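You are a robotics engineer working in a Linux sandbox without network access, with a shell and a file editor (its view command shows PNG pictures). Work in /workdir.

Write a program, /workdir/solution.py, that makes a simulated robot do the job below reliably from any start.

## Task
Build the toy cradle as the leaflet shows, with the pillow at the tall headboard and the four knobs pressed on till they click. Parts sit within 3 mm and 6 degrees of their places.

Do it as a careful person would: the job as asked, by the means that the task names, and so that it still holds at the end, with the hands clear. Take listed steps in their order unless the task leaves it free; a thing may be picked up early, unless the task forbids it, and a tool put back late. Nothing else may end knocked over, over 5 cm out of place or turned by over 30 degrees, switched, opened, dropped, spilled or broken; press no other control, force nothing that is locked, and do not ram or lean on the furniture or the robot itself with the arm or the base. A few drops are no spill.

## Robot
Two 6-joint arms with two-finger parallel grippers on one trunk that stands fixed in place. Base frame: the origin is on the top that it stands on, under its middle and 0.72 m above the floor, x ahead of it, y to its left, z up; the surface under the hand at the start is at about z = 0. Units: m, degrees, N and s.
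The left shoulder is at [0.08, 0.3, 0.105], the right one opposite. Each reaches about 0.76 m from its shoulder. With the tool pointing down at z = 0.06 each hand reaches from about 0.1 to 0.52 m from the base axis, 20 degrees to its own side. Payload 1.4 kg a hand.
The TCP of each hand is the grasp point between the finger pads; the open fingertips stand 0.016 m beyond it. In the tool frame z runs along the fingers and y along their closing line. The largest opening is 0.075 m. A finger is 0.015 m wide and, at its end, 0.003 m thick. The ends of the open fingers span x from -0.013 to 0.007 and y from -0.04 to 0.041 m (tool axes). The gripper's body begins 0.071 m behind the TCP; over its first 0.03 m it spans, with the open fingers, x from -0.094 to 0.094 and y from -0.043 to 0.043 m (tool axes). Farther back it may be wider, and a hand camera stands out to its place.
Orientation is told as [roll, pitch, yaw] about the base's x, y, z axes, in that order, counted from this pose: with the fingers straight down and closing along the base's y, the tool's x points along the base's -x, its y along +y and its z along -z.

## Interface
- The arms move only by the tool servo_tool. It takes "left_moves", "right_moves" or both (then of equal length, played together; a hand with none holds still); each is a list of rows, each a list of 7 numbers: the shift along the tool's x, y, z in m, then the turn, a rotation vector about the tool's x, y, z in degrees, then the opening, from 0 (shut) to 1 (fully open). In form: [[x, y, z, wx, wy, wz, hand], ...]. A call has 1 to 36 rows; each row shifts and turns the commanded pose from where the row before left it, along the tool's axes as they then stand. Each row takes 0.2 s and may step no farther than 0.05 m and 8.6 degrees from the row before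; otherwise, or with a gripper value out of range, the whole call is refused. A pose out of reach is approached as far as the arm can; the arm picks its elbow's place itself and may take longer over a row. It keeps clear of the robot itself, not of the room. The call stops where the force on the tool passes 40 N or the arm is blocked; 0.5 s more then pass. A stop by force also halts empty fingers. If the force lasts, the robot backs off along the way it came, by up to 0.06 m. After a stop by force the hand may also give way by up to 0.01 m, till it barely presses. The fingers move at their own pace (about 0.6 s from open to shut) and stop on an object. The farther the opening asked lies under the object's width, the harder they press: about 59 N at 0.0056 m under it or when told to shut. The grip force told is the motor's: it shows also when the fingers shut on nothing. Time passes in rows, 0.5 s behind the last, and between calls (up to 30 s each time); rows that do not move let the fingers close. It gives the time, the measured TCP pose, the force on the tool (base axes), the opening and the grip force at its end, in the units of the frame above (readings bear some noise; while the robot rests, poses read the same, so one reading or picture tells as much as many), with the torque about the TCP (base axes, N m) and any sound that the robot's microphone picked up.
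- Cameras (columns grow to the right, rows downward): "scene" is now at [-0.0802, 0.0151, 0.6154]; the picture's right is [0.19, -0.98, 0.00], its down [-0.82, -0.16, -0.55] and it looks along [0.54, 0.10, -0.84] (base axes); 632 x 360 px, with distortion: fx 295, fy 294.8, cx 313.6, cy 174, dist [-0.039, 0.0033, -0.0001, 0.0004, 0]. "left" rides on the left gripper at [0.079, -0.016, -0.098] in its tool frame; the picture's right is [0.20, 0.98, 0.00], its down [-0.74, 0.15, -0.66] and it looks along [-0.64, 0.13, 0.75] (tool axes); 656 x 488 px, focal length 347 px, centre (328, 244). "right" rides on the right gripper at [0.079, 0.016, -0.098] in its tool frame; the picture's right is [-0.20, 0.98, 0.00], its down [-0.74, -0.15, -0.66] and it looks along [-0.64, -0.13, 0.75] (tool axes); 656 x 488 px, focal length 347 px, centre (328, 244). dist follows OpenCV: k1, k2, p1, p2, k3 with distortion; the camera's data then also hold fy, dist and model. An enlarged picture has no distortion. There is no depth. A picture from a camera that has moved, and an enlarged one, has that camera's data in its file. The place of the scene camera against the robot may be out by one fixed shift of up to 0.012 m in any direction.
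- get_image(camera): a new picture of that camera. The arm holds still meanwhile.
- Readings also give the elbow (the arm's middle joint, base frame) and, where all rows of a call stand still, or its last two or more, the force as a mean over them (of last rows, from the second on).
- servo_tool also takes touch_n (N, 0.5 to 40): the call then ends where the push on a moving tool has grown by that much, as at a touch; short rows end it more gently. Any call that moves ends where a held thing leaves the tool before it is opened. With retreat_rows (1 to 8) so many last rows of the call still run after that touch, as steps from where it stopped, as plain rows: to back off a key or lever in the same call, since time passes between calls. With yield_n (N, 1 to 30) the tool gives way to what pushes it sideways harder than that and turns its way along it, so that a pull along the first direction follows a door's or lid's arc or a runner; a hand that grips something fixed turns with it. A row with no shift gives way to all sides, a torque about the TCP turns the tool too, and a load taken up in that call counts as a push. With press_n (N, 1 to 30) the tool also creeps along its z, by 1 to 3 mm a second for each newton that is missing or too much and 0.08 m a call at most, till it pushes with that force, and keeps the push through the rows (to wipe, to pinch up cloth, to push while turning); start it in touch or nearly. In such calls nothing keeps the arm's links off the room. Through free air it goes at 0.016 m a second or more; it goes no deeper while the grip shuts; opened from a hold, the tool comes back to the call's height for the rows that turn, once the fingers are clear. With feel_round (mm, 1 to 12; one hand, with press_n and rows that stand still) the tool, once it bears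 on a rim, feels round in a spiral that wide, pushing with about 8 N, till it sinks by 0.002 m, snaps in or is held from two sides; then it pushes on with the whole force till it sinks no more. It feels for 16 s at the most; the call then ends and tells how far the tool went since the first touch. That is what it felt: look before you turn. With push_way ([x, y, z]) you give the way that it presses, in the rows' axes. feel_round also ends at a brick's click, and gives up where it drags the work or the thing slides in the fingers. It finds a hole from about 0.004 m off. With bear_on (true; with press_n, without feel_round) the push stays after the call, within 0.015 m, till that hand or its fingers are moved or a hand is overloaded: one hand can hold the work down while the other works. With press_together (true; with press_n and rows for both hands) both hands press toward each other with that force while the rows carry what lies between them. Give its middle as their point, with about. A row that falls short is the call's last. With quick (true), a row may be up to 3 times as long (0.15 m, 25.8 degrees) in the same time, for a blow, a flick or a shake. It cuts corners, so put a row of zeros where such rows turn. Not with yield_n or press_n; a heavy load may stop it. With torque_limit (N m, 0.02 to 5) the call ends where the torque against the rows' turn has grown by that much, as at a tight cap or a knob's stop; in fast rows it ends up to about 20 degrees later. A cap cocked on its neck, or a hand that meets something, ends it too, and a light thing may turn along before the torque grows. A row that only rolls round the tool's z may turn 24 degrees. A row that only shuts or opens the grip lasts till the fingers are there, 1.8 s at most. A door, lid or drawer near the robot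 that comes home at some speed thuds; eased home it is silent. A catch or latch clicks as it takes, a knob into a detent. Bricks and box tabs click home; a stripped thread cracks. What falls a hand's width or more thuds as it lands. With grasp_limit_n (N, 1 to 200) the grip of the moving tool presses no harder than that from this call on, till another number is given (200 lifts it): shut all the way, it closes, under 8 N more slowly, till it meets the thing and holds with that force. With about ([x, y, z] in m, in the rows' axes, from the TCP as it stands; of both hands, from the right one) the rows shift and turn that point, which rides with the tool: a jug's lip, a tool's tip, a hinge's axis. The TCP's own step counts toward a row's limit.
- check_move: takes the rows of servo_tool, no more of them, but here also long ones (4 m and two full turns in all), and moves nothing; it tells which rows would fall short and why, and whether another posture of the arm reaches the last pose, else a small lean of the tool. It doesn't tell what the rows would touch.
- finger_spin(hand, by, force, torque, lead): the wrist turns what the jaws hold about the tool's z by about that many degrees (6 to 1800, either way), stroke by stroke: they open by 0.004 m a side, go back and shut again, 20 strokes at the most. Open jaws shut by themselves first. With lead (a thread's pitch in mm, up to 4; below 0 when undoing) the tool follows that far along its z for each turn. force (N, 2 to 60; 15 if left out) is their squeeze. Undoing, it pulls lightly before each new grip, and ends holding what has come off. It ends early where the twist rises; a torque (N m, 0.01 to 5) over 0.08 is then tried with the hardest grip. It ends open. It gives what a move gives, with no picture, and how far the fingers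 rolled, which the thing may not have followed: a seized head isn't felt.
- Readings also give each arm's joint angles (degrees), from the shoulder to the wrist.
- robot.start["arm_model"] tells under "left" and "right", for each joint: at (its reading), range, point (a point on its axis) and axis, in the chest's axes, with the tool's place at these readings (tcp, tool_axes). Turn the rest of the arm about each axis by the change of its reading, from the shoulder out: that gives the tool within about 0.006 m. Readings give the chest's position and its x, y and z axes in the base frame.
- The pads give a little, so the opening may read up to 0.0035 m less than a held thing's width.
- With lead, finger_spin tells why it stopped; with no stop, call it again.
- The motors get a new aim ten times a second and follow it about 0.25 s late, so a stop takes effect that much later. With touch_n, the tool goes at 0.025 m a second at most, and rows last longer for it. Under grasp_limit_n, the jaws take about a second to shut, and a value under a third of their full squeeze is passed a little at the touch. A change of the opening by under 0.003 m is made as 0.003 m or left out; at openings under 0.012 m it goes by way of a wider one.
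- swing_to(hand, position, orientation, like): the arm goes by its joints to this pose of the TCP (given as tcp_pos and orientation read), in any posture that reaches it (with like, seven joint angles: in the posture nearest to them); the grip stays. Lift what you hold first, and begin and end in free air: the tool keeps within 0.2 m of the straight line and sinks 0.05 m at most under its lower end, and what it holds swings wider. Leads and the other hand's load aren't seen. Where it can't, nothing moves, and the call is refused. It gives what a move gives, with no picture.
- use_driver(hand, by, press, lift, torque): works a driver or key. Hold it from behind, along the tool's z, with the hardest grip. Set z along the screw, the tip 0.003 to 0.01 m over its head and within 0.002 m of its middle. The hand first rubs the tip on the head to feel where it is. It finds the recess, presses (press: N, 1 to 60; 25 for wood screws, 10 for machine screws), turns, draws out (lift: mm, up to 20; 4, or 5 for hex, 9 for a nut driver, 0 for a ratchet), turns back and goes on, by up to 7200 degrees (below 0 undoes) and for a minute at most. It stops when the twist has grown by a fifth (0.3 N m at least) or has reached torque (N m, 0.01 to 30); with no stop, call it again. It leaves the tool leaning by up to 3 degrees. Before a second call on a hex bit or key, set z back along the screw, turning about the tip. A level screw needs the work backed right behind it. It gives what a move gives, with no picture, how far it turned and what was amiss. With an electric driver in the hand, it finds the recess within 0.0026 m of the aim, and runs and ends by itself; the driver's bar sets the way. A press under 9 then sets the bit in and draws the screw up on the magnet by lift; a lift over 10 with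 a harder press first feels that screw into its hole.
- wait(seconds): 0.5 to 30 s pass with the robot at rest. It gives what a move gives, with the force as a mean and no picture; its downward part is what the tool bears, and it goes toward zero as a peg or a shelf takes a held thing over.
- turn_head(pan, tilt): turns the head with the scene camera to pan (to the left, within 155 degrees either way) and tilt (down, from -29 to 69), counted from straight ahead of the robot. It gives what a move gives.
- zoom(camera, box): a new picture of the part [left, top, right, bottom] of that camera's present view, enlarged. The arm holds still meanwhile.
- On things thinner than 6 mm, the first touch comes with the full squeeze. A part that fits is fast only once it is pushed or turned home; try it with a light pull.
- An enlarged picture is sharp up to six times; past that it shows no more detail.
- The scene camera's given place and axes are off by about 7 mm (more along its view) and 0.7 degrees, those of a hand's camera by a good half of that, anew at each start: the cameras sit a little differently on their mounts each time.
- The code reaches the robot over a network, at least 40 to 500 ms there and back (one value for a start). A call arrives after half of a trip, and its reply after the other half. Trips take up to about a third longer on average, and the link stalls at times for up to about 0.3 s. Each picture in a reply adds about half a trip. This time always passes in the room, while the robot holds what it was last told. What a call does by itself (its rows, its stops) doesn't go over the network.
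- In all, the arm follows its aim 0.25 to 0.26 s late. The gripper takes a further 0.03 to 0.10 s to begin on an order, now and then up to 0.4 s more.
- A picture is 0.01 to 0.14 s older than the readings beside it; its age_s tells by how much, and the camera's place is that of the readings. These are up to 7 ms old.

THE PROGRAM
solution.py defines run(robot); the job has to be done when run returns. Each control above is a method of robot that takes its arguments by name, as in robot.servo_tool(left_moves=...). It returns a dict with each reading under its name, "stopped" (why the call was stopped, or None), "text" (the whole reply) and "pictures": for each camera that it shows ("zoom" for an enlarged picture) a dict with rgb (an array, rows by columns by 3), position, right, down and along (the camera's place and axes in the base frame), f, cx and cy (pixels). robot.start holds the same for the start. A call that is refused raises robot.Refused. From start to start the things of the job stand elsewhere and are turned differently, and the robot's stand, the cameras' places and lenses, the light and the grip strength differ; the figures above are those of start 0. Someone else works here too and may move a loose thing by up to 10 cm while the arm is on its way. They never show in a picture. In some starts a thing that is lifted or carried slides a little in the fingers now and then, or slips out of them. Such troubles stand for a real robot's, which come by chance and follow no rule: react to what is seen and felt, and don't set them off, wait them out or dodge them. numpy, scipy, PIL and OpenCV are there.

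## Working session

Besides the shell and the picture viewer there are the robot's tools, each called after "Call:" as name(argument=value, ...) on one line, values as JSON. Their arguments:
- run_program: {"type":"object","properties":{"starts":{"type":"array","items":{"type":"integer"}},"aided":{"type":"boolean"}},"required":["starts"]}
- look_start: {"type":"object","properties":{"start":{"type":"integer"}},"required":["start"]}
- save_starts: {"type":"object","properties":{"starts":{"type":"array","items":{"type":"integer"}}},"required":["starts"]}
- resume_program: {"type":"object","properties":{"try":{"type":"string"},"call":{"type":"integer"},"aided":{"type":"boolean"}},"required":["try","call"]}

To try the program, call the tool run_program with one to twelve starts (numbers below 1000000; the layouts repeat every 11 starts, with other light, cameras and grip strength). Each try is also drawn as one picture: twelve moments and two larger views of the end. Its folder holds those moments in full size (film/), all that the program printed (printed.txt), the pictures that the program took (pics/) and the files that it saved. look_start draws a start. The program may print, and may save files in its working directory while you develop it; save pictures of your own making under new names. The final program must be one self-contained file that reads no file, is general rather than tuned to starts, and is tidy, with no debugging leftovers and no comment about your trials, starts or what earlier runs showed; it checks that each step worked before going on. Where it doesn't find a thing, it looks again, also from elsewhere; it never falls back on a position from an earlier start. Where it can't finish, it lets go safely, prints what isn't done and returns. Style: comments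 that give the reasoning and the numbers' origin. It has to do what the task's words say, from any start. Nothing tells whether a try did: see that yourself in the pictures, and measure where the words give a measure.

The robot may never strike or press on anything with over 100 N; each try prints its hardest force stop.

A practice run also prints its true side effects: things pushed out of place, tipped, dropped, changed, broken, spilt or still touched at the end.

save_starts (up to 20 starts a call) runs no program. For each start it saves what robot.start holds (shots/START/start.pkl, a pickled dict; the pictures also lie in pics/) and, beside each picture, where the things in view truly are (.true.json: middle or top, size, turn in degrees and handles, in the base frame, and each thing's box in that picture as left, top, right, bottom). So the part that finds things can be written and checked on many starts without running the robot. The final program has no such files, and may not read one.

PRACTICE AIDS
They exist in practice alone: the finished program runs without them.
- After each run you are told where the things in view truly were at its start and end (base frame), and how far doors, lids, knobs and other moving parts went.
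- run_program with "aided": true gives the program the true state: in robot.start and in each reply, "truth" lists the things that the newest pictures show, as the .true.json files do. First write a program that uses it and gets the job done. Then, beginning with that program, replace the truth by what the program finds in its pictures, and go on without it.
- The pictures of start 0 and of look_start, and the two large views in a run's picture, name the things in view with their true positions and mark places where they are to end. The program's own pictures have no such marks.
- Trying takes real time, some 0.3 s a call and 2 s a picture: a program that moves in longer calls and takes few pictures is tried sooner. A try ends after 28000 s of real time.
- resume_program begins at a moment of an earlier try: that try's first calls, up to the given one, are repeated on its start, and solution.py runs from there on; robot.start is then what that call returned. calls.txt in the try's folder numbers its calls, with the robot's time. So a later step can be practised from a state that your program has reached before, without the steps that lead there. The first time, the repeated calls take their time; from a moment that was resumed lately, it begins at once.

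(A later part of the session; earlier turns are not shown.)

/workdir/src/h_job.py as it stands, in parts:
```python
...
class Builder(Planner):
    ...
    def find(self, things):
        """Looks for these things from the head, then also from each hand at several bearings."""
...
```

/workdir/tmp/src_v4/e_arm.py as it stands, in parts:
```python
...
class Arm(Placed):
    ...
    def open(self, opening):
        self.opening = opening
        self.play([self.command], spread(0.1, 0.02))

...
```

```bash
cd /workdir; sed -n 1,290p src/h_job.py
```

```text
# ---------------------------------------------------------------- the job

class Seat:
    def __init__(self, kind, x, y, z):
        self.kind, self.pose = kind, shift(x * MM, y * MM, z * MM)


# The leaflet's steps 2 to 6: each part's place on the cradle's floor, in mm.
STEPS = [[Seat("headboard", 84, 0, 36)], [Seat("footboard", -84, 0, 36)],
         [Seat("spindle", x, y, 36) for x in (-28, 28) for y in (-45, 45)],
         [Seat("mattress", 0, 0, 36)],
         [Seat("rail", 0, y, 102) for y in (-45, 45)],
         [Seat("knob", x, y, 112) for x in (-84, 84) for y in (-45, 45)]]
# Doubts about a part just gripped (tool axes), and about one just let fall.
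GRIPPED = spread([0.7, 0.15, 0.7], [0.3, 1, 0.5])
LET_FALL = spread([4, 3, 0.1], [0.1, 0.1, 3])
HOVER = 7 * MM
# A part sits when it is within this share of what the task allows; the rest is for the error of looking.
SITS = 0.75
# Among the parts the joints turn by at most this many degrees a row, which is about 20 mm a second.
CREEP = 1.0


def key_points(kind):
    """The points of a part that have to meet their places."""
    return np.array({"headboard": [[0, -45, -11], [0, 45, -11]], "footboard": [[0, -45, -11], [0, 45, -11]],
                     "spindle": [[0, 0, -11]], "mattress": [[-40, 0, 0], [40, 0, 0]],
                     "rail": [[-84, 0, 0], [84, 0, 0]], "knob": [[0, 0, 0]]}[kind]) * MM


def differs(thing, before, now, mm, degrees):
    """Whether two poses of a thing lie farther apart than this; a turned part may spin as it likes."""
    change = twist(inv(before) @ now)
    return norm(change[:3]) > mm * MM or norm(change[3:] * [1, 1, thing.kind not in TURNED]) > degrees * DEG


def as_held(thing):
    return Grip(inv(thing.local()), thing.grip.width, 0, thing.grip.opening, thing.grip.force)


def lose(thing):
    """Gives up what was known of a thing's place, so that it is sought anew."""
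    thing.found, thing.strayed, thing.seat, thing.solids = False, thing.kind in GRIPS, None, SHAPES[thing.kind]
    thing.put(None, thing.pose(), JUST_SPOTTED)
    return Setback("the " + thing.kind + " isn't where it was")


class Builder(Planner):
    def __init__(self, robot):
        super().__init__(robot)
        # Counts for the seat at hand: setbacks with the present grip, tries that missed the seat, strokes on the mattress.
        self.fumbles = self.misses = self.strokes = 0
        self.floor = self.add("floor")
        self.add("leaflet")
        self.add("leaflet")
        holder = self.add("holder")
        for kind, x, y in IN_HOLDER:
            self.add(kind, holder, shift(x * MM, y * MM, 16 * MM), IN_ITS_HOLE)
        for kind in ON_TABLE:
            self.add(kind)

    # ---- getting about and looking

    def travel(self, arm, goal):
        arm.glide(self.route(arm, goal))

    def park(self, *arms):
        """Out to the side, where an arm neither hides the table nor is in the other's way; with a load, over the table."""
        for arm in arms:
            goal = stance(arm, 65, 0.26, 0.2, 20) if self.in_hand(arm) else stance(arm, 100, 0.38, 0.2, 20)
            if np.abs(goal - arm.joints).max() > 10:
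                self.travel(arm, goal)

    def other(self, arm):
        return self.arms[arm is self.arms[0]]

    def look(self, cameras, things):
        """Updates (thing, wider doubts) pairs from some cameras, the nearest first; gives each one's best match.

        Once a thing has matched well, a poorer view is no reason to doubt its place.
        """
        matches = [None] * len(things)
        for camera in cameras:
            shot = camera.whole() if camera.parent else self.close_up(camera, *[thing for thing, _ in things])
            for k, (thing, doubts) in enumerate(things):
                match = self.see(shot, camera, thing, doubts if (matches[k] or 0) < 0.85 else ())
                matches[k] = matches[k] if match is None else max(match, matches[k] or 0)
        return matches

    def find(self, things):
        """Looks for these things from the head, then also from each hand at several bearings."""
        for arm, bearing in [(None, 0)] + [(arm, bearing) for bearing in (65, 15, -40) for arm in self.arms[::-1]]:
            self.park(*[other for other in self.arms if other is not arm])
            if arm:
                self.travel(arm, stance(arm, bearing, 0.19, 0.16, 0))
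            for camera in [self.scene] + ([arm.camera] if arm else []):
                overview = camera.whole()
                # Known things in view show how far the camera is off, so that none is taken for a new one.
                for known in self.things:
                    if known.parent is None and known.kind != "leaflet":
                        self.see(overview, camera, known)
                things = [thing for thing in things if not self.seek(camera, overview, thing) and thing.kind != "leaflet"]
                if not things:
                    return

    def survey(self):
        self.turn_head(0, 55)
        for arm in self.arms:
            # The fingers in its own picture tell how the camera sits on the hand.
            self.see(arm.camera.whole(), arm.camera, arm)
            arm.glide(column(arm, arm.pose(), 0.05)[1:] + [stance(arm, 0, 0.28, 0.24, 25)])
        self.find([thing for thing in self.sought if not thing.found])

    # ---- fine positioning

    def home_in(self, arm, goal, points, height, tolerance, look):
        """Settles and looks till the shoulder alone would bring some points of the tool down to their goal.

        `goal` gives the tool's pose from what is known at the time. Returns the height left to sink.
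        Each settling scatters anew, by over a millimetre at long reach, so the tolerance widens with each try.
        """
        for tolerance in np.minimum(tolerance + 0.12 * MM * np.arange(12), tolerance + 0.8 * MM):
            arm.settle(arm.raised(arm.aim(goal()), height))
            look()
            wanted, left = apply(goal(), points), 0.0
            for _ in range(3):
                miss = apply(arm.pose_at(arm.raised(arm.joints, -left)), points) - wanted
                left += miss[:, 2].mean()
            if np.linalg.norm(miss[:, :2], axis=1).max() < tolerance:
                break
        return left

    def descend(self, arm, pose, height):
        """Centres on the column over a pose, then goes down it to some height above the pose."""
        above = shift(z=height) @ pose
        rise = arm.pose()[2, 3] - above[2, 3]
        if rise > 0:
            path = column(arm, pose, rise + height)
            arm.settle(path[-1])
            arm.glide([joints for joints in path[-2::-1] if arm.pose_at(joints)[2, 3] > above[2, 3] + 3 * MM]
                      + [arm.raised(arm.aim(pose), height) if height < 2 * HOVER else arm.aim(above)], CREEP)

    def ascend(self, arm):
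        """Goes straight up to where the hand came down from."""
        rise = arm.ceiling - arm.pose()[2, 3]
        if rise > 3 * MM:
            arm.glide(column(arm, arm.pose(), rise)[1:], CREEP)
        arm.ceiling = 0.0

    def approach(self, arm, pose, rise):
        self.park(self.other(arm))
        self.travel(arm, column(arm, pose, rise)[-1])
        arm.ceiling = pose[2, 3] + rise

    # ---- taking a part

    def pick(self, source, arm, grip):
        thing = source.thing
        planned, base = thing.pose(), thing.parent or thing
        hold = inv(planned) @ source.best(arm, grip)[1] @ grip.hold
        doubts = (NUDGED, SHOVED, ASKEW) if base.strayed else (NUDGED, SHOVED)

        def goal():
            return thing.pose() @ hold

        def look(needed=True):
            seen = self.look([arm.camera], [(base, doubts)])[0]
            if needed and not seen:
                raise lose(base)
            if differs(thing, planned, thing.pose(), 12, 8):
                raise Setback("the " + thing.kind + " has moved")
            return seen

        tips = np.array([[0, side * grip.opening / 4, FINGERTIP] for side in (-1, 1)])
        clear = thing.body().corners()[:, 2].max() + 8 * MM - apply(goal(), tips)[:, 2].min()
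        # Should this go wrong, another way gets its turn.
        self.tried.append((arm, grip))
        arm.opening = grip.opening
        self.approach(arm, planned @ hold, source.rise)
        # The hand's camera alone couldn't tell a part that someone has moved from an error of the arm.
        self.look([self.scene], [(base, (NUDGED, SHOVED))])
        # From high up, a part may lie at the picture's edge.
        if not look(needed=False):
            self.descend(arm, goal(), (source.rise + clear) / 2)
            look()
        self.descend(arm, goal(), clear)
        arm.settle(arm.joints)
        look()
        self.descend(arm, goal(), HOVER)
        arm.lower(self.home_in(arm, goal, tips, HOVER, 0.9 * MM, look))
        base.loosen(NUDGED * (base is not thing))
        self.grasp(arm, thing, grip, hold)
        self.ascend(arm)
        self.check_hold(arm, thing)

    def grasp(self, arm, thing, grip, hold):
        """Shuts the fingers. They centre and square the part; along the pads it stays where it was."""
        off = twist(shift(*-PINCH) @ inv(arm.pose()) @ thing.pose() @ hold @ shift(*PINCH)) * [1, 0, 1, 0, 1, 0]
        arm.shut(grip.force)
        if not grip.holds(arm.width):
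            arm.open(grip.opening)
            thing.loosen(NUDGED)
            raise Setback("the fingers didn't close on the " + thing.kind)
        thing.put(arm, shift(*PINCH) @ untwist(off) @ shift(*-PINCH) @ inv(hold), GRIPPED)
        thing.grip, self.fumbles, self.strokes = grip, 0, 0
        if grip.force == GENTLE:
            # The whole foam shrinks along the closing line, toward the fingers.
            scale, pinch = 1 - np.abs(hold[:3, 1]) * (1 - arm.width / grip.width), apply(hold, PINCH)
            thing.solids = [Solid((pinch + (solid.corners - pinch) * scale) / MM, solid.colour) for solid in thing.solids]

    def check_hold(self, arm, thing):
        if not thing.grip.holds(arm.width):
            raise lose(thing)
        if not self.look([arm.camera, self.scene], [(thing, (SLID, 2.5 * SLID, 4 * SLID))])[0]:
            raise Setback("the " + thing.kind + " isn't seen in the hand")

    # ---- putting a part down

    def carry(self, arm, thing, pose):
        """Takes the held part over a pose; gives the turn or height at which it is best put there."""
        target = Station(self, thing, pose, True)
        cost, chosen = target.best(arm, as_held(thing))
        if cost == math.inf:
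            raise Setback("the " + thing.kind + " can't be placed as it is held")
        self.approach(arm, chosen @ inv(thing.local()), target.rise - (chosen[2, 3] - pose[2, 3]))
        return inv(pose) @ chosen

    def release(self, arm, thing, parent, local, doubt):
        arm.open(thing.grip.parting)
        thing.solids = SHAPES[thing.kind]
        thing.put(parent, local, doubt)
        self.ascend(arm)

    def set_down(self, arm, thing, spot):
        """Puts the held part on the table."""
        pose = spot @ frame(self.carry(arm, thing, spot)[:3, :3])

        def goal():
            return pose @ inv(thing.local())

        def look():
            self.look([arm.camera], [(thing, (SLID, 2.5 * SLID))])

        look()
        self.descend(arm, goal(), 2 * HOVER)
        points = apply(thing.local(), key_points(thing.kind))
        arm.lower(self.home_in(arm, goal, points, 1.5 * HOVER, 2 * MM, look) + MM)
        thing.haunts.append((None, pose))
        self.release(arm, thing, None, pose, NUDGED)
        if not self.look([arm.camera, self.scene], [(thing, (SHOVED,))])[0]:
            raise lose(thing)

    def put_aside(self, thing, targets=()):
        """Frees the hand of a part, if possible where it can be taken on to one of the targets."""
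        self.park(*self.arms)
        ways, overview = [(0, thing.parent, as_held(thing))], self.scene.whole()
        spot = self.stopover(thing, ways, targets, overview)[3]
        spot = self.stopover(thing, ways, (), overview)[3] if spot is None else spot
        if spot is None:
            raise Setback("the " + thing.kind + " can't be put down")
        self.set_down(thing.parent, thing, spot)

    def fit_in(self, arm, thing, seat):
        """Brings the held part into its seat on the floor, lets go and sees whether it sits."""
        floor, kind = self.floor, thing.kind
        turn = self.carry(arm, thing, floor.pose() @ seat.pose)
        place, planned, held = seat.pose @ turn, floor.pose(), thing.local()

        def goal(height=ENTRY[kind]):
            # After a miss, the aim moves out along a spiral that covers 2 mm around in ten tries.
            aside = rz(137.5 * self.misses) @ [0.7 * MM * math.sqrt(self.misses % 10), 0, 0]
            return floor.pose() @ shift(*aside[:2], height) @ place @ inv(thing.local())

        def height():
            return (inv(floor.pose() @ place) @ thing.pose())[2, 3]

        def look():
            if not thing.grip.holds(arm.width):
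                raise lose(thing)
            floor_seen, part_seen = self.look([arm.camera, self.scene], [(floor, (NUDGED, SHOVED)), (thing, (SLID, 2.5 * SLID))])
            if not floor_seen:
                raise lose(floor)
            if differs(floor, planned, floor.pose(), 12, 6):
                raise Setback("the cradle has moved")
            # The way down was only checked for the part as it was held then.
            if part_seen == 0 or differs(thing, held, thing.local(), 5, 4):
                raise Setback("the " + kind + " has slid in the fingers")

        look()
        points = apply(thing.local(), key_points(kind))
```

```bash
cd /workdir; sed -n 290,600p src/h_job.py
```

```text
        points = apply(thing.local(), key_points(kind))
        thing.haunts = [haunt for haunt in thing.haunts if haunt[0] is not floor] + [(floor, seat.pose)]
        if kind == "mattress":
            arm.settle(column(arm, goal(), height())[-1])
            look()
            self.descend(arm, goal(), HOVER)
            arm.lower(self.home_in(arm, goal, points, HOVER, 0.8 * MM, look))
            self.release(arm, thing, floor, seat.pose, LET_FALL)
        else:
            self.descend(arm, goal(), 1.5 * HOVER)
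            for _ in range(4):
                clicks = arm.clicks
                arm.lower(self.home_in(arm, goal, points, HOVER, 0.5 * MM, look) + 5 * MM)
                if height() < ENTRY[kind] - 3 * MM:
                    break
                arm.glide([arm.raised(arm.joints, 1.5 * HOVER)])
                floor.loosen(NUDGED)
                thing.loosen(2 * GRIPPED)
                self.misses += 1
            else:
                raise Setback("the " + kind + " didn't find its seat")
            self.sink(arm, goal, height)
            if kind == "knob":
                self.press(arm, seat, clicks)
            arm.relax()
            self.release(arm, thing, floor, seat.pose @ frame(turn[:3, :3]), LET_GO)
        floor.loosen(NUDGED)
        # A knob's click tells more than a picture would.
        if kind == "knob":
            self.take(thing, seat)
        else:
            self.check_seat(arm, thing, seat)

    def sink(self, arm, goal, height):
        """Goes straight down to the seat and a little beyond, rocking the joints so that none sticks.

        A rail may hang on the peg of a leaning spindle; small shifts to all sides then let it find the hole.
        """
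        for left in np.linspace(height(), -1.5 * MM, 2 + int(height() / (3 * MM)))[1:]:
            arm.shake(arm.aim(goal(left)), [0.9, 0.9])
        for turn in range(0, 360, 90):
            if height() > 3 * MM:
                arm.shake(arm.aim(shift(*rz(turn) @ [3 * MM, 0, 0]) @ goal(-1.5 * MM)), [1.2, 1.2, 1.0, 1.0])
        if height() > 4 * MM:
            raise Setback("a part sticks above its seat")

    def press(self, arm, seat, clicks):
        """Pushes a knob on, ever harder till it clicks.

        The knobs stand beyond the rockers' flat soles, so a plumb push would rock the cradle. This one
        slants toward the soles, and steers against whatever sideways drift is left.
        """
        rest, start = arm.joints + arm.sag, apply(arm.pose(), PINCH)
        way, steering = self.floor.pose()[:3, :3] @ -np.r_[0.14 * np.sign(seat.pose[:2, 3]), 1], np.zeros(3)
        for force in range(6, 46, 2):
            if arm.clicks > clicks:
                break
            arm.play([rest + arm.wind_up(force * way + steering)] * 2)
            steering += 0.2 / MM * (start - apply(arm.pose(), PINCH)) * [1, 1, 0]
        arm.play([rest] * 2)
        if arm.clicks == clicks:
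            raise Setback("the knob didn't click")

    def stroke(self, thing, seat):
        """Slides the mattress home under the fingertips, as they can't grip it in the cradle.

        They press lightly, so that the cradle stays put, and go 3 mm farther, as the foam springs back by that.
        """
        way = self.floor.pose()[:3, :3] @ ((seat.pose - thing.local())[:3, 3] * [1, 1, 0])
        way *= min(norm(way) + 3 * MM, 12 * MM) / max(norm(way), MM)
        station = Station(self, thing, self.floor.pose() @ seat.pose, False)
        ways = station.ways(STROKES)
        self.strokes += 1
        if not ways:
            raise Setback("the mattress can't be reached")
        _, arm, grip = ways[0]

        def goal():
            return shift(*-way / 2) @ self.floor.pose() @ seat.pose @ grip.hold

        def look():
            self.look([arm.camera], [(self.floor, (NUDGED,))])

        arm.opening = grip.opening
        self.approach(arm, goal(), station.rise)
        look()
        self.descend(arm, goal(), HOVER)
        arm.lower(self.home_in(arm, goal, np.array([[0, 0, FINGERTIP]]), HOVER, MM, look) + 2 * MM)
        rest, end, force = arm.joints, apply(arm.pose(), PINCH) + way, np.array([0, 0, -3.0])
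        for _ in range(12):
            arm.shake(rest + arm.wind_up(force), [0.8, 0.8])
            left = (end - apply(arm.pose(), PINCH)) * [1, 1, 0]
            if left @ way < 0.3 * MM * norm(way):
                break
            force = force + 0.2 / MM * left
        arm.relax()
        self.ascend(arm)
        thing.put(self.floor, seat.pose, LET_FALL)
        self.check_seat(arm, thing, seat)

    def misfit(self, thing, seat):
        """How far a part lies from its seat, as a share of the 3 mm and 6 degrees allowed."""
        offs = [twist(inv(seat.pose @ frame(rz(spin))) @ thing.local()) for spin in SPINS[thing.kind]]
        turns = [1, 1, thing.kind not in TURNED]
        return min(max(norm(off[:3]) / (3 * MM), norm(off[3:] * turns) / (6 * DEG)) for off in offs)

    def check_seat(self, arm, thing, seat):
        """A doubtful part gets a second look with the arm out of the way.

        So does the mattress, whose shaded sides would let it pass for askew; that is tried only if it isn't seen flat.
        """
        floor, mattress = (self.floor, (NUDGED, SHOVED)), thing.kind == "mattress"
        pair = [floor, (thing, () if mattress else (ASKEW,))]
        seen = self.look([arm.camera, self.scene], pair)[1]
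        if not seen or mattress or self.misfit(thing, seat) > 0.6:
            self.park(arm)
            thing.loosen(LET_FALL * mattress)
            seen = self.look([self.scene], pair)[1] or self.look([self.scene], [floor, (thing, (ASKEW, 2 * ASKEW))])[1] or seen
        if not seen:
            raise lose(thing)
        if self.misfit(thing, seat) > SITS:
            raise Setback("the " + thing.kind + " doesn't sit right")
        self.take(thing, seat)

    def take(self, thing, seat):
        """Counts a part as built in. Pegs hold it more exactly than any picture tells."""
        thing.seat = seat
        if thing.kind != "mattress":
            spin = heading((inv(seat.pose) @ thing.local())[:3, 0])
            thing.put(self.floor, seat.pose @ frame(rz(180 * round(spin / 180))), IN_ITS_HOLE)

    # ---- the whole

    def open_seats(self, step):
        """A step's free seats, the farthest first, so that none is reached over."""
        taken = [thing.seat for thing in self.sought]
        return sorted((seat for seat in step if seat not in taken), key=lambda seat: -norm((self.floor.pose() @ seat.pose)[:2, 3]))

    def targets(self, thing, seats):
        return [Station(self, thing, self.floor.pose() @ seat.pose, True) for seat in seats]

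    def moves(self, things, seats):
        return [Move(Station(self, thing, thing.pose(), False), target) for thing in things for target in self.targets(thing, seats)]

    def choose_head_end(self):
        """The floor's ends are alike, so the headboard goes where boards and mattress are best got in."""
        costs = []
        for _ in range(2):
            self.floor.put(None, self.floor.pose() @ frame(rz(180)), NUDGED)
            costs.append(sum(min([limit] + [move.cost for move in self.moves(self.of_kind(STEPS[step][0].kind), STEPS[step])])
                             for step, limit in ((0, 50), (1, 50), (3, 8))))
        if costs[0] < costs[1]:
            self.floor.put(None, self.floor.pose() @ frame(rz(180)), NUDGED)

    def deliver(self, thing, seats):
        """Fits a held part into the first seat that it can reach as it is held; failing that, it needs a new grip."""
        arm, grip, targets = thing.parent, as_held(thing), self.targets(thing, seats)
        seat = next((seat for seat, target in zip(seats, targets) if target.best(arm, grip)[0] < math.inf), None)
        self.fumbles += 1
        if seat and self.fumbles < 6:
            self.fit_in(arm, thing, seat)
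        else:
            self.put_aside(thing, targets)

    def fetch(self, things, seats):
        """Picks up the one of these parts that is easiest to bring, if need be to put it down for another grip."""
        moves = self.moves(things, seats)
        move = min(moves, key=lambda move: move.cost)
        source = move.source
        if move.cost > (20 if source.thing.parent else 5):
            self.park(*self.arms)
            targets = [other.target for other in moves if other.source.thing is source.thing]
            cost, arm, grip, spot = self.stopover(source.thing, source.ways(GRIPS[source.thing.kind]), targets, self.scene.whole())
            if cost + 2 < move.cost:
                self.pick(source, arm, grip)
                self.set_down(arm, source.thing, spot)
                return True
        if move.cost < math.inf:
            self.pick(source, move.arm, move.grip)
            self.deliver(source.thing, [seats[moves.index(move) % len(seats)]])
        return move.cost < math.inf

    def advance(self, step):
        """Does the next thing toward filling a seat of this step."""
        kind = step[0].kind
        needed = [thing for thing in self.sought if not thing.found and thing.kind in ("floor", "holder", kind)]
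        if needed:
            self.find(needed)
        if not self.floor.found:
            raise Setback("the cradle's floor isn't to be seen")
        seats, spare = self.open_seats(step), [thing for thing in self.of_kind(kind) if not thing.seat]
        for thing in spare:
            if thing.held():
                with contextlib.suppress(Setback):
                    self.check_hold(thing.parent, thing)
                return self.deliver(thing, seats) if thing.held() else None
            if thing.parent is self.floor:
                seat = min(seats, key=lambda seat: self.misfit(thing, seat))
                if kind != "knob" and self.misfit(thing, seat) <= (SITS if self.strokes < 4 else 1.2):
                    return self.take(thing, seat)
                if kind == "mattress" and self.misfit(thing, seat) < 4 and self.strokes < 4:
                    return self.stroke(thing, seat)
        # A part on its side needs the most room, so it goes first, to whichever seat suits it.
        lying, standing = [thing for thing in spare if thing.lies()], [thing for thing in spare if not thing.lies()]
        if not any(things and places and self.fetch(things, places)
                   for things, places in ((lying, seats), (standing, seats[:1]), (standing, seats[1:]))):
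            raise Setback("there is no way to bring the " + kind if spare else "no " + kind + " is to be seen")

    def back_off(self):
        """After a setback: lifts the hands clear, and notes what they no longer hold."""
        for arm in self.arms:
            arm.relax()
            thing = self.in_hand(arm)
            if thing and not thing.grip.holds(arm.width):
                lose(thing)
            self.ascend(arm)

    def persist(self, task, done, tries):
        """Repeats a task till something is done; gives the last trouble if it never is."""
        trouble = "it took too many tries"
        for _ in range(tries):
            try:
                task()
                if done():
                    return None
            except (Setback, self.robot.Refused) as setback:
                trouble = str(setback)
                with contextlib.suppress(Setback, self.robot.Refused):
                    self.back_off()
        return trouble

    def assemble(self):
        """Fills the seats in the leaflet's order; gives the trouble that stopped it, if any."""
        for step in STEPS:
            while self.open_seats(step):
                count, self.tried, self.misses, self.strokes = len(self.open_seats(step)), [], 0, 0
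                trouble = self.persist(lambda: self.advance(step), lambda: len(self.open_seats(step)) < count, 14)
                if trouble:
                    return trouble
        return None

    def withdraw(self):
        for thing in self.things:
            if thing.held():
                self.put_aside(thing)
        self.park(*self.arms)

    def audit(self):
        """A last look at the cradle, with the arms away; names the parts that are missing or out of place."""
        faults = [seat.kind + " not fitted" for step in STEPS for seat in self.open_seats(step)]
        built = [thing for thing in self.things if thing.seat]
        if built:
            shot = self.close_up(self.scene, self.floor)
            self.see(shot, self.scene, self.floor, (NUDGED, SHOVED))
            for thing in built:
                thing.loosen(LET_GO)
                if self.see(shot, self.scene, thing) == 0 or self.misfit(thing, thing.seat) > 1:
                    faults.append(thing.kind + " seems out of place")
        return faults

    def finish(self, trouble=None):
        trouble = trouble or self.assemble()
        self.persist(self.withdraw, lambda: True, 4)
        faults = self.audit()
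        print("Not done: " + ", ".join(faults) + ("; " + trouble if trouble else "") if faults else "The cradle is built.")

    def build(self):
        trouble = self.persist(self.survey, lambda: self.floor.found, 3)
        if not trouble:
            self.choose_head_end()
        self.finish(trouble and "the cradle's floor wasn't found")


def run(robot):
    Builder(robot).build()
```

```bash
cd /workdir; cat dev/hook.py dev/hook2.py; cat sm; cat build.py; cat dev/ed.py
```

```text
# dev instrumentation, appended by build.py in dev builds only
import time as _t, pickle as _p, traceback as _tb, os as _os
np.set_printoptions(precision=2,suppress=True,linewidth=200)
_LOG=None; _N=[0]; _CALL=[0]; _CLOCK=[0]
def say(*a):
    global _LOG
    if _LOG is None: _LOG=open('log.txt','w')
    print('%4d'%_CALL[0],*a,file=_LOG,flush=True)
def tw(x): return np.r_[x[:3]*1000,x[3:]/DEG]
def brief(P): return '(%.1f %.1f %.1f yaw %.1f lean %.1f)'%(*(P[:3,3]*1000),heading(P[:3,0]),lean(P))
def label(t): return getattr(t,'kind',None) or getattr(t,'hand',None) or getattr(t,'name','?')
def _draw(fit,txt):
    im=fit.shot.rgb[:,:,::-1].astype(np.uint8).copy(); m=fit.marks
    if len(m)>=8:
        for u,h in zip(m.shot.project(m.points)[0],fit.hits): cv2.circle(im,tuple((u*4).round().astype(int)),4,(0,255,0) if h else (0,0,255),-1,cv2.LINE_AA,2)
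    cv2.putText(im,txt,(3,im.shape[0]-6),0,0.5,(0,255,255),1); _os.makedirs('fits',exist_ok=True); cv2.imwrite('fits/%03d.jpg'%_N[0],im,[1,80])
def _wrap(cls,name,after=None,before=None):
    f=getattr(cls,name)
    def g(*a,**k):
        try:
            if before: before(*a,**k)
        except Exception: say('HOOKERR',_tb.format_exc())
        try: r=f(*a,**k)
        except Exception as e:
            if not getattr(e,'_said',0): e._said=1; say('!!',name,type(e).__name__,e, '' if isinstance(e,Setback) else _tb.format_exc())
            raise
        try:
            if after: after(r,*a,**k)
        except Exception: say('HOOKERR',_tb.format_exc())
        return r
    setattr(cls,name,g)
def _m(fit,w,shot,cam,thing,extra=None):
    _N[0]+=1; t='#%d %s sees %s n=%d sup %.2f fill %.2f sur %.1f%s'%(_N[0],cam.name,label(thing),len(fit.marks),fit.support,fit.fill(),fit.surprise,'' if extra is None else ' +%.0f'%(extra[0]*1000))
    say('     ',t,tw(fit.twist)); _draw(fit,t); _keep(fit,t)
import zlib as _z
_wrap(Shot,'__init__',lambda r,s,p,pose,t: setattr(s,'crc',_z.crc32(np.ascontiguousarray(p['rgb']).tobytes())))
def _keep(fit,t):
    s=fit.shot; _P(open('fits/%03d.pkl'%_N[0],'wb')).dump(dict(t=t,crc=s.crc,f=s.f,middle=s.middle,pose=s.pose,bodies=fit.bodies,others=fit.others,anchor=fit.anchor,prior=fit.prior,twist=fit.twist))
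_wrap(World,'measure',_m)
_wrap(World,'see',lambda r,w,s,c,t,*a,**k: r or say('      see ->',r,label(t)))
_wrap(World,'guesses',lambda r,w,s,k,*a: say('guess',[('%.2f'%sc,brief(p)) for sc,p in r.items()]))
_wrap(World,'seek',lambda r,w,c,o,t,*a,**k: say('seek',t.kind,r,brief(t.pose())))
class _Spy:
    def __init__(s,r): s._r=r; s.truth={}
    def __getattr__(s,n):
        f=getattr(s._r,n)
        if n in('start','Refused'): return f
        def g(**k):
            r=f(**k); _CALL[0]+=1; _CLOCK[0]=r.get('clock',_CLOCK[0])
            odd=[l for l in r['text'].split('\n') if l and not l.startswith(('left_','right_','chest','head pan','clock','left joints allow','right joints allow'))] if n not in('zoom','get_image') else []
            if odd or r['stopped']: say('   >>',n,r['stopped'],odd)
            if r.get('truth'): s.truth=r['truth']
            return r
        return g
exec(open('/workdir/dev/hook2.py').read())
_run=run
def run(robot):
    t=_t.process_time()
    try: _run(_Spy(robot))
    except Exception as e: say('CRASH',_tb.format_exc()); print('CRASH',repr(e)[:80])
    finally: say('END clock',_CLOCK[0],'cpu %.0f'%(_t.process_time()-t))
def _tr(w,kind,P):
    T=[t for t in (w.robot.truth or []) if t['name'].endswith(kind)]
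    if not T: return ''
    t=min(T,key=lambda t:norm(np.array(t['centre'][:2])-P[:2,3])); return 'TRUE %s yaw %s tilt %s'%(t['centre'],t['yaw'],t.get('tilt'))
def _g(g): h=g.hold; return 'tilt %.0f at %s'%(math.acos(np.clip(-h[2,2],-1,1))/DEG*(1 if h[2,0]<0 else -1),apply(h,[0,0,FINGERTIP])*1000)
def _note(r,a,reply,s): a.force=np.array(reply.get(a.hand+"_mean force") or reply[a.hand+"_wrist_force"])
_wrap(Arm,'note',_note)
_wrap(Builder,'pick',before=lambda w,s,a,g: say('PICK',s.thing.kind,a.hand,'cost %.1f'%(g.cost+s.best(a,g)[0]),_g(g),brief(s.thing.pose())))
_wrap(Builder,'grasp',lambda r,w,a,t,g,h: say('  grasp w %.1f'%(a.width*1000),'off',tw(twist(t.local()@h))))
def _hi(r,w,a,goal,points,*k):
    miss=apply(a.pose_at(a.raised(a.joints,-r)),points)-apply(goal(),points); t=w.in_hand(a)
    say('  home_in left %.1f miss'%(r*1000),(miss[:,:2]*1000).ravel(),'n',_S[0],*(['hold',tw(twist(shift(*-PINCH)@t.local()@inv(_H[0])@shift(*PINCH)))] if t else []))
_S=[0]; _H=[np.eye(4)]
_wrap(Builder,'grasp',lambda r,w,a,t,g,h: _H.__setitem__(0,t.local()))
_wrap(Builder,'home_in',_hi,lambda *a:_S.__setitem__(0,0))
_wrap(Arm,'settle',lambda r,a,j: (_S.__setitem__(0,_S[0]+1),say('    settle err',a.joints-j)))
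_Z=[0]
_wrap(Arm,'lower',lambda r,a,h: say('  lower %.1f went %.1f F'%(h*1000,(_Z[0]-a.pose()[2,3])*1000),a.force),lambda a,h:_Z.__setitem__(0,a.pose()[2,3]))
_wrap(Builder,'sink',lambda r,w,a,g,h: say('  sink h %.1f'%(h()*1000),'off',tw(twist(inv(g(0))@a.pose())),'F',a.force))
_wrap(Builder,'fit_in',before=lambda w,a,t,s: say('FIT',t.kind,s.pose[:3,3]*1000))
_wrap(Builder,'set_down',before=lambda w,a,t,s: say('SETDOWN',t.kind,brief(s)))
_wrap(Builder,'misfit',lambda r,w,t,s: say('  misfit %.2f'%r,t.kind,tw(twist(inv(s.pose)@t.local()))))
_wrap(Builder,'check_seat')
_wrap(Builder,'fetch')
_wrap(Builder,'put_aside')
_wrap(Builder,'audit',lambda r,w: say('NOTE audit',r) if r else 0,lambda w: say('AUDIT'))
_wrap(Builder,'take',lambda r,w,t,s: say('SITS',t.kind,'floor',brief(w.floor.pose()),_tr(w,'floor',w.floor.pose()),'|',_tr(w,t.kind,t.pose())))
_wrap(Arm,'wind_up',lambda r,a,f: say('    press',f,'pinch',apply(a.pose(),PINCH)*1000,'F',a.force))
_wrap(Planner,'stopover',lambda r,*a: say('stopover',r[0]))
_wrap(Builder,'back_off')
_wrap(Arm,'shut',lambda r,a,f: say('    shut w %.1f'%(a.width*1000)))
import json as _json
_SEATS=sum(STEPS,[])
_SOL={id(s):'%s:%d'%(k,i) for k,v in SHAPES.items() for i,s in enumerate(v)}
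_GR={}
class _P(_p.Pickler):
    def persistent_id(s,o):
        if isinstance(o,_Spy): return 'robot'
        if isinstance(o,Seat): return 'seat %d'%_SEATS.index(o)
        if isinstance(o,Solid) and id(o) in _SOL: return 'solid '+_SOL[id(o)]
        if isinstance(o,Grip) and id(o) in _GR: return 'grip '+_GR[id(o)]
        if isinstance(o,list) and len(o) and isinstance(o[0],Solid):
            for k,v in SHAPES.items():
                if v is o: return 'shape '+k
        if isinstance(o,type) and globals().get(o.__name__) is o and o.__module__==Arm.__module__: return o.__name__
        if isinstance(o,dict) and 'rgb' in o: return 'lens '+_json.dumps({k:v for k,v in o.items() if k in('f','cx','cy','dist')},default=list)
def _save(w,*a):
    _os.makedirs('state',exist_ok=True); _P(open('state/%d.pkl'%_CALL[0],'wb')).dump(w)
def _load(f,robot):
    class U(_p.Unpickler):
        def persistent_load(s,i):
            a,_,b=i.partition(' ')
            if a=='solid': return SHAPES[b.split(':')[0]][int(b.split(':')[1])]
            return robot if a=='robot' else _json.loads(b) if a=='lens' else _SEATS[int(b)] if a=='seat' else SHAPES[b] if a=='shape' else globals()[i]
    return U(open(f,'rb')).load()
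_wrap(Builder,'advance',before=_save)
_run0=run
def run(robot):
    if _os.path.exists('/workdir/dev/resume.txt'):
        r,c=open('/workdir/dev/resume.txt').read().split(); _CALL[0]=int(c)
        w=_load('/workdir/runs/%s/state/%s.pkl'%(r,c),robot); globals().get('RESUME',Builder.finish)(w)
    else: _run0(robot)
#!/usr/bin/env python3
# sm RUN [start]: one line per try plus the anomalies
import sys,glob,re
for d in sorted(glob.glob('/workdir/runs/%s_start%s'%(sys.argv[1],sys.argv[2] if len(sys.argv)>2 else '*')),key=lambda d:int(d.split('start')[1])):
    try: L=open(d+'/log.txt').read().split('\n')
    except: print(d,'no log'); continue
    sits=''.join(l.split()[2][0] for l in L if ' SITS ' in l); mis=[float(L[i-1].split()[2]) for i,l in enumerate(L) if ' SITS ' in l and 'misfit' in L[i-1]]
    print('==',d.split('/')[-1],sits,'worst misfit %.2f'%max(mis+[0]),'snaps',sum('snap' in l for l in L),[l.strip() for l in L if 'END' in l]); last=''; n=0
    for l in L:
        if re.search(r'PICK|FIT|SETDOWN',l): last=' '.join(l.split()[1:5])[:32]
        if re.search(r'!!|>>|CRASH|HOOKERR|seek \w+ (False|None)|SETDOWN|NOTE',l) and 'snap' not in l:
            n+=1
            if n<14: print('  ',re.sub(' +',' ',l)[:170],'<',last)
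import sys,glob
src=''.join(open(f).read() for f in sorted(glob.glob('/workdir/src/*.py'))).rstrip()+'\n'
if len(sys.argv)>1:
    for extra in sys.argv[2:]: src+='\n\n'+open(extra).read()
    src+='\n\n'+open('/workdir/dev/hook.py').read().replace("exec(open('/workdir/dev/hook2.py').read())",open('/workdir/dev/hook2.py').read())
open('/workdir/solution.py','w').write(src); compile(src,'solution.py','exec'); print(src.count('\n'),'lines')
def sub(f,a,b,n=1):
    p='/workdir/src/'+f if '/' not in f else '/workdir/'+f
    s=open(p).read(); assert s.count(a)>=1,(f,'missing',a[:60]); assert n==0 or s.count(a)==n,(f,a[:60],s.count(a)); open(p,'w').write(s.replace(a,b))
def redo(f,name,text):
    """replace a whole method or function"""
    import re
    p='/workdir/src/'+f.split('/')[-1]; s=open(p).read(); m=list(re.finditer(r'^( {0,4})(def|class) %s\b'%name,s,re.M)); assert len(m)==1,(name,len(m)); m=m[0]; ind=len(m.group(1))
    rest=s[m.end():]; e=re.search(r'\n\n+(?= {0,%d}\S)'%ind,rest); end=m.end()+e.start()+1 if e else len(s)
    open(p,'w').write(s[:m.start()]+text.strip('\n')+'\n'*bool(text)+s[end:])
```

```bash
cd /workdir; L=runs/029_start18/log.txt; awk '$1>=59 && $1<=92' $L | grep -v "settle err" | cut -c1-170
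```

```text
  59       #36 scene sees floor n=212 sup 0.94 fill 0.96 sur 0.7 [ 0.36 -0.95 -0.    0.   -0.   -0.05]
  59       #37 scene sees headboard n=151 sup 0.99 fill 0.95 sur 1.9 [ 0.39 -0.13 -0.78  0.27 -0.3  -0.32]
  59   misfit 0.11 headboard [  -0.17    0.29    0.03   -0.46   -0.04 -179.99]
  59   misfit 0.11 headboard [  -0.17    0.29    0.03   -0.46   -0.04 -179.99]
  59 SITS headboard floor (298.7 -137.5 0.0 yaw 138.0 lean 0.0) TRUE [0.287, -0.144, 0.018] yaw 137.0 tilt 0 | TRUE [0.226, -0.087, 0.074] yaw 137.0 tilt 0
  59 PICK footboard right cost 1.3 tilt 20 at [ 0.  0. 33.] (266.8 127.8 16.0 yaw 94.8 lean 0.0)
  63       #38 scene sees holder n=467 sup 0.96 fill 0.98 sur 0.8 [-0.02  0.2   0.09 -0.02  0.02  0.03]
  64       #39 right sees holder n=410 sup 0.95 fill 0.97 sur 3.2 [15.98  6.08  4.95 -0.71 -3.27 -2.14]
  68       #40 right sees holder n=300 sup 0.97 fill 0.99 sur 2.2 [ 0.04  1.77 -0.47  0.01 -0.32  0.26]
  72       #41 right sees holder n=371 sup 0.95 fill 0.97 sur 1.1 [ 0.27  0.99 -0.1   0.04 -0.18  0.04]
  72   home_in left 5.4 miss [ 0.12 -0.44  0.11 -0.44] n 1
  75   lower 5.4 went 4.6 F [-1.3 -2.7 -0.8]
  76     shut w 6.1
  76   grasp w 6.1 off [ 0.58 -0.    0.63 -0.   -0.08  0.  ]
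  78       #42 right sees footboard n=172 sup 0.99 fill 0.98 sur 0.5 [-0.04 -0.3   0.3  -0.24  0.07  0.04]
  79       #43 scene sees footboard n=0 sup 0.00 fill 0.00 sur 0.0 [0. 0. 0. 0. 0. 0.]
  79       see -> None footboard
  79 FIT footboard [-84.   0.  36.]
  81       #44 right sees floor n=142 sup 0.98 fill 0.97 sur 6.1 [-8.35 11.32 -2.4  -0.04  1.52  0.31]
  81       #45 right sees floor n=146 sup 0.99 fill 0.97 sur 4.2 +3 [-8.32 11.16 -2.55 -0.28  1.22  0.42]
  81       #46 right sees floor n=147 sup 0.99 fill 0.97 sur 2.6 +15 [-8.33 11.13 -2.57 -0.36  1.04  0.51]
  81       #47 right sees footboard n=121 sup 0.94 fill 0.97 sur 0.4 [ 0.   -0.03 -0.02  0.    0.   -0.04]
  82       #48 scene sees floor n=236 sup 0.35 fill 0.81 sur 2.2 [ 3.78  3.08  0.    0.   -0.   -0.42]
  82       see -> 0.0 floor
  82       #49 scene sees footboard n=37 sup 0.32 fill 0.82 sur 2.8 [-5.26 -3.37  0.44  0.    0.11  0.01]
  82       see -> 0.0 footboard
  82 !! fit_in Setback the cradle has moved 
  85       #50 right sees footboard n=120 sup 0.95 fill 0.97 sur 0.4 [-0.02 -0.02 -0.06  0.04  0.   -0.03]
  86       #51 scene sees footboard n=72 sup 0.25 fill 0.80 sur 2.5 [-4.7  -2.06  0.94 -0.14  0.21 -0.14]
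  86       see -> 0.0 footboard
  86 FIT footboard [-84.   0.  36.]
  88       #52 right sees floor n=156 sup 0.94 fill 0.96 sur 1.1 [ 0.02 -0.04 -0.04 -0.08  0.25 -0.01]
  88       #53 right sees footboard n=125 sup 0.94 fill 0.96 sur 0.3 [-0.    0.01 -0.02  0.03  0.   -0.  ]
  89       #54 scene sees floor n=236 sup 0.36 fill 0.81 sur 2.0 [ 3.16  2.94  0.01  0.   -0.   -0.29]
  89       see -> 0.0 floor
  89       #55 scene sees footboard n=40 sup 0.28 fill 0.80 sur 2.9 [-5.59  0.69  0.44 -0.01  0.13 -0.04]
  89       see -> 0.0 footboard
```

```bash
cd /workdir; L=runs/029_start18/log.txt; awk '($1>=300 && $1<=312) || ($1>=406 && $1<=425)' $L | grep -v "settle err" | cut -c1-170
```

```text
 300       #192 right sees floor n=454 sup 0.94 fill 0.94 sur 0.3 [-0.02  0.26  0.28  0.05  0.04 -0.02]
 300       #193 right sees spindle n=48 sup 0.96 fill 0.95 sur 0.4 [ 0.11  0.07 -0.51  0.46  0.23 -0.  ]
 301       #194 scene sees floor n=408 sup 0.94 fill 0.97 sur 0.5 [-0.07 -0.07  0.03  0.01  0.01  0.03]
 301       #195 scene sees spindle n=38 sup 0.95 fill 0.95 sur 1.2 [ 0.07 -0.26  0.67 -0.35 -0.24 -0.01]
 301   misfit 0.09 spindle [  0.1   -0.2    0.15   0.1   -0.04 -30.01]
 301   misfit 0.09 spindle [  0.1   -0.2    0.15   0.1   -0.04 -30.01]
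 301 SITS spindle floor (287.1 -141.9 0.0 yaw 137.0 lean 0.0) TRUE [0.286, -0.144, 0.018] yaw 137.0 tilt 0 | TRUE [0.236, -0.157, 0.068] yaw -73.0 tilt 0
 303 stopover 4.7002563504128965
 303 PICK mattress right cost 1.7 tilt 10 at [-5.  0.  7.] (496.6 -478.6 -0.1 yaw 7.9 lean 0.1)
 305       #196 scene sees mattress n=198 sup 0.61 fill 0.99 sur 1.6 [ 0.18 -0.1  -0.13  0.04  0.04  0.11]
 305       #197 scene sees mattress n=198 sup 0.64 fill 1.00 sur 1.2 +3 [-1.34  0.03 -0.1   0.05 -0.02  0.54]
 305       #198 scene sees mattress n=198 sup 0.64 fill 1.00 sur 1.1 +15 [-1.38  0.03 -0.1   0.05 -0.02  0.54]
 306       #199 right sees mattress n=173 sup 0.01 fill 0.92 sur 1.0 [-1.26  0.75 -0.78  0.05  0.1   0.08]
 306       #200 right sees mattress n=116 sup 0.99 fill 1.00 sur 4.9 +3 [-10.5  -13.75  -2.63  -0.36   0.14  -0.04]
 306       #201 right sees mattress n=117 sup 0.99 fill 1.00 sur 2.0 +15 [-11.   -13.61  -2.04  -0.28   0.15  -0.03]
 306 !! pick Setback the mattress has moved 
 310 stopover 4.7365597651882805
 310 PICK mattress right cost 2.9 tilt 20 at [53.   0.  20.5] (487.8 -493.0 -0.1 yaw 7.9 lean 0.1)
 312       #202 scene sees mattress n=201 sup 0.22 fill 0.95 sur 2.4 [ 3.5   3.63 -0.01  0.    0.    0.31]
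 312       #203 scene sees mattress n=206 sup 0.37 fill 0.95 sur 2.7 +3 [ 9.1   4.04  0.04 -0.   -0.01  0.38]
 312       #204 scene sees mattress n=216 sup 0.65 fill 0.99 sur 1.5 +15 [10.92 12.67 -0.11  0.04  0.01  0.16]
 406       #262 scene sees floor n=268 sup 0.97 fill 0.96 sur 0.7 [-0.02 -0.03  0.01  0.01  0.01  0.  ]
 406       #263 scene sees mattress n=87 sup 0.91 fill 0.95 sur 2.1 [ 0.51  0.08 -0.05  0.01 -0.27  0.1 ]
 406   misfit 0.72 mattress [-0.67  2.05 -0.07 -0.01 -0.29 -0.08]
 406 SITS mattress floor (284.6 -142.3 0.0 yaw 136.7 lean 0.0) TRUE [0.286, -0.144, 0.018] yaw 137.0 tilt 0 | TRUE [0.286, -0.146, 0.049] yaw -43.0 tilt 0
 406 PICK rail right cost 0.9 tilt 10 at [0.  0.  3.5] (317.1 -394.3 0.0 yaw 91.1 lean 0.0)
 408       #264 scene sees rail n=295 sup 1.00 fill 1.00 sur 0.8 [ 0.05  0.09 -0.   -0.    0.    0.03]
 409       #265 right sees rail n=106 sup 0.75 fill 0.97 sur 3.7 [ 2.17  6.37 -0.63  0.45 -0.25  0.14]
 409       #266 right sees rail n=112 sup 1.00 fill 1.00 sur 3.3 +3 [-9.1   6.09  1.17  0.23  0.38  0.27]
 413       #267 right sees rail n=211 sup 1.00 fill 1.00 sur 4.2 [-3.66  1.72 -0.32  0.34  0.8  -0.29]
 413       #268 right sees rail n=213 sup 1.00 fill 1.00 sur 3.4 +3 [-3.89  1.77 -0.59  0.32  0.86 -0.3 ]
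 413       #269 right sees rail n=212 sup 1.00 fill 1.00 sur 3.2 +15 [-3.79  1.75 -0.46  0.29  0.86 -0.3 ]
 417       #270 right sees rail n=240 sup 0.98 fill 1.00 sur 3.2 [-1.1   0.58 -1.21  0.33  0.65  0.14]
 417 !! home_in Setback the rail has moved 
 421 PICK rail right cost 0.9 tilt 10 at [0.  0.  3.5] (310.8 -404.8 0.0 yaw 91.1 lean 0.0)
 423       #271 scene sees rail n=294 sup 0.71 fill 0.95 sur 3.6 [ 0.78 -5.99  0.02 -0.   -0.   -0.03]
 423       #272 scene sees rail n=294 sup 1.00 fill 1.00 sur 3.4 +3 [10.17 -5.99  0.01 -0.    0.01 -0.03]
 424       #273 right sees rail n=156 sup 1.00 fill 1.00 sur 5.1 [-7.02  6.32  0.41  0.42  0.28 -0.07]
 424       #274 right sees rail n=159 sup 1.00 fill 1.00 sur 2.8 +3 [-7.22  6.34  0.12  0.23  0.22 -0.09]
```

```bash
cd /workdir; L=runs/029_start18/log.txt; awk '($1>=312 && $1<=406)' $L | grep -v "settle err" | grep -E "PICK|FIT|SET|misfit|grasp|home_in|press|lower|!!" | cut -c1-150; for r in runs/02[6-9]_start*; do echo $r $(grep "SITS mattress" $r/log.txt | sed 's/.*TRUE \(\[[^]]*\]\) yaw \([^ ]*\) tilt [^ ]* | TRUE \(\[[^]]*\]\) yaw \([^ ]*\).*/\1 \2 \3 \4/') $(grep -B1 "SITS mattress" $r/log.txt | head -1 | cut -c6-90) strokes $(grep -c "mattress doesn't sit" $r/log.txt); done
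```

```text
 331   home_in left 3.6 miss [-0.28 -0.55 -0.39 -0.56] n 7
 335   lower 3.6 went 2.5 F [-1.8  0.3  0.3]
 336   grasp w 31.4 off [ 0.54 -0.    0.86  0.    0.09 -0.  ]
 339 FIT mattress [ 0.  0. 36.]
 353   home_in left 7.1 miss [-0.15 -0.18  0.11  0.1 ] n 2 hold [-0.04 -0.07 -1.52 -0.22 -0.92 -1.61]
 356   lower 7.1 went 9.1 F [-1.6 -1.1 -0.6]
 362   misfit 2.31 mattress [ 0.52  6.91 -0.13  0.02 -0.22 -0.46]
 362 !! check_seat Setback the mattress doesn't sit right 
 364   misfit 2.31 mattress [ 0.52  6.91 -0.13  0.02 -0.22 -0.46]
 364   misfit 2.31 mattress [ 0.52  6.91 -0.13  0.02 -0.22 -0.46]
 364   misfit 2.31 mattress [ 0.52  6.91 -0.13  0.02 -0.22 -0.46]
 372   home_in left 6.4 miss [ 0.56 -0.26] n 2
 375   lower 8.4 went 8.4 F [-0.9 -0.6  0.6]
 375     press [ 0.  0. -3.] pinch [ 281.19 -146.15   59.3 ] F [-0.9 -0.6  0.6]
 376     press [ 1.39  1.51 -3.  ] pinch [ 281.55 -146.97   59.21] F [-0.2  0.9  2.1]
 377     press [ 1.7   2.17 -3.  ] pinch [ 286.94 -142.78   59.69] F [-0.5 -1.2  1.9]
 384   misfit 1.39 mattress [ 0.06  4.17 -0.12  0.04 -0.38 -0.39]
 384 !! check_seat Setback the mattress doesn't sit right 
 386   misfit 1.39 mattress [ 0.06  4.17 -0.12  0.04 -0.38 -0.39]
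 386   misfit 1.39 mattress [ 0.06  4.17 -0.12  0.04 -0.38 -0.39]
 386   misfit 1.39 mattress [ 0.06  4.17 -0.12  0.04 -0.38 -0.39]
 394   home_in left 7.6 miss [0.49 0.57] n 2
 397   lower 9.6 went 9.9 F [-0.9 -1.1  1.8]
 397     press [ 0.  0. -3.] pinch [ 282.17 -145.06   58.83] F [-0.9 -1.1  1.8]
 398     press [ 1.    1.12 -3.  ] pinch [ 282.16 -145.49   58.64] F [-1.3 -1.   0.8]
 399     press [ 1.37  1.78 -3.  ] pinch [ 285.3  -143.23   59.24] F [-0.1 -0.1  0.4]
 406   misfit 0.72 mattress [-0.67  2.05 -0.07 -0.01 -0.29 -0.08]
 406 PICK rail right cost 0.9 tilt 10 at [0.  0.  3.5] (317.1 -394.3 0.0 yaw 91.1 lean 0.0)
runs/026_start14 [0.26, 0.126, 0.018] -165.0 [0.259, 0.125, 0.049] 15.0 misfit 0.71 mattress [ 1.81 1.09 -0.06 -0.01 -0.2 0.13] strokes 0
runs/026_start15 [0.361, 0.079, 0.018] 6.0 [0.36, 0.078, 0.049] 6.0 misfit 0.71 mattress [ 2. 0.75 -0.03 -0.01 -0. 0.2 ] strokes 0
runs/026_start16 [0.397, -0.28, 0.018] 0.0 [0.397, -0.28, 0.049] 0.0 misfit 0.60 mattress [ 1.78 -0.31 -0.03 -0.04 -0.02 0.12] strokes 0
runs/026_start20 strokes 6
runs/027_start20 [0.333, 0.077, 0.018] 171.0 [0.334, 0.076, 0.049] -9.0 [0.333, 0.077, 0.018] 171.0 [0.333, 0.077, 0.049] -9.0 misfit 0.50 mattress [-0.6 1.37 -0.01 0.03 0.13 -0.5 ] strokes 3
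runs/028_start17 [0.308, 0.108, 0.018] -90.0 [0.308, 0.107, 0.049] -90.0 misfit 0.52 mattress [-1.56 0.15 -0.1 0.03 -0.13 -0.13] strokes 1
runs/028_start18 strokes 0
runs/028_start19 [0.339, 0.11, 0.018] 92.0 [0.339, 0.109, 0.049] -88.0 misfit 0.34 mattress [-1.02 -0.02 -0.1 0.13 -0.2 0.01] strokes 1
runs/028_start21 [0.201, 0.088, 0.018] -14.0 [0.2, 0.089, 0.049] -13.0 misfit 0.15 mattress [ 0.29 -0.35 -0.04 -0.01 -0.13 0.09] strokes 0
runs/028_start31 [0.334, 0.077, 0.018] 171.0 [0.334, 0.077, 0.049] -9.0 misfit 0.27 mattress [ 0.79 -0.08 -0.06 0.02 -0.28 0.13] strokes 0
runs/029_start12 [0.273, -0.191, 0.018] 0.0 [0.272, -0.191, 0.049] 0.0 misfit 0.33 mattress [ 0.81 0.55 -0.07 -0.02 -0.48 -0.14] strokes 0
runs/029_start18 [0.286, -0.144, 0.018] 137.0 [0.286, -0.146, 0.049] -43.0 misfit 0.72 mattress [-0.67 2.05 -0.07 -0.01 -0.29 -0.08] strokes 2
```

```bash
cd /workdir; for r in runs/02[5-9]_start*; do python3 - $r <<'E'
import sys,re
try: L=open(sys.argv[1]+'/log.txt').read().split('\n')
except: sys.exit()
pick=gr=None; on=False
for l in L:
    if 'PICK mattress' in l: pick=' '.join(l.split()[3:13])
    if 'grasp w' in l: gr=l.split()[3]
    if 'FIT mattress' in l: on=True
    if on and 'home_in' in l: hi=l[l.find('hold'):]
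    if on and 'lower' in l: lo=' '.join(l.split()[2:5])
    if on and 'misfit' in l: print(sys.argv[1][5:],pick[:52],'w',gr,hi,lo,'->',l[l.find('['):][:22]); on=False
E
done
```

```text
026_start14 right cost 3.9 tilt 20 at [0. 0. 7.] (534.1 w 41.3 hold [-0.6   0.05 -0.2  -0.02 -0.22  0.33] 4.4 went 3.2 -> [ 1.81  1.09 -0.06 -0.
026_start15 right cost 3.1 tilt 20 at [0. 0. 7.] (503.0 w 40.0 hold [ 0.1   0.02  0.32 -0.13  0.03 -0.11] 4.5 went 4.3 -> [ 2.    0.75 -0.03 -0.
026_start16 right cost 2.2 tilt 20 at [0. 0. 7.] (489.7 w 41.0 hold [-1.17 -0.02 -1.76  0.43 -0.32 -0.19] 7.5 went 7.5 -> [ 1.78 -0.31 -0.03 -0.
026_start20 right cost 4.8 tilt 30 at [53. 0. 20.5] (614.7 w 25.8 hold [ 5.93  5.02  8.    1.1   7.19 -0.7 ] 9.0 went 11.0 -> [-4.49  3.34 -0.01  0.
028_start17 right cost 4.5 tilt 20 at [0. 0. 7.] (524.8 w 38.6 hold [ 5.14  0.29 -1.33  1.45 -0.52 -0.71] 5.4 went 4.8 -> [ 2.91  0.41  0.08  0.
028_start19 right cost 4.8 tilt 20 at [0. 0. 7.] (409.4 w 41.5 hold [ 0.27  0.19 -0.94  1.45  0.93 -0.28] 3.2 went -0.1 -> [ 3.81  0.27  0.04  0.
028_start21 right cost 5.5 tilt 20 at [0. 0. 7.] (421.9 w 41.8 hold [-0.09  0.02  0.11  0.72 -0.62 -0.12] 7.4 went 10.4 -> [ 0.29 -0.35 -0.04 -0.
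028_start31 left cost 2.5 tilt 20 at [0. 0. 7.] (258.3 w 39.9 hold [ 0.25 -0.06 -0.43 -0.08  0.06 -0.05] 6.8 went 7.7 -> [ 0.79 -0.08 -0.06  0.
029_start12 right cost 0.1 tilt 20 at [0. 0. 7.] (325.6 w 41.3 hold [ 0.89  0.04  0.53 -0.07  0.1   0.03] 7.4 went 8.3 -> [ 0.81  0.55 -0.07 -0.
029_start18 right cost 2.9 tilt 20 at [53. 0. 20.5] (487.8 w 31.4 hold [-0.04 -0.07 -1.52 -0.22 -0.92 -1.61] 7.1 went 9.1 -> [ 0.52  6.91 -0.13  0.
```

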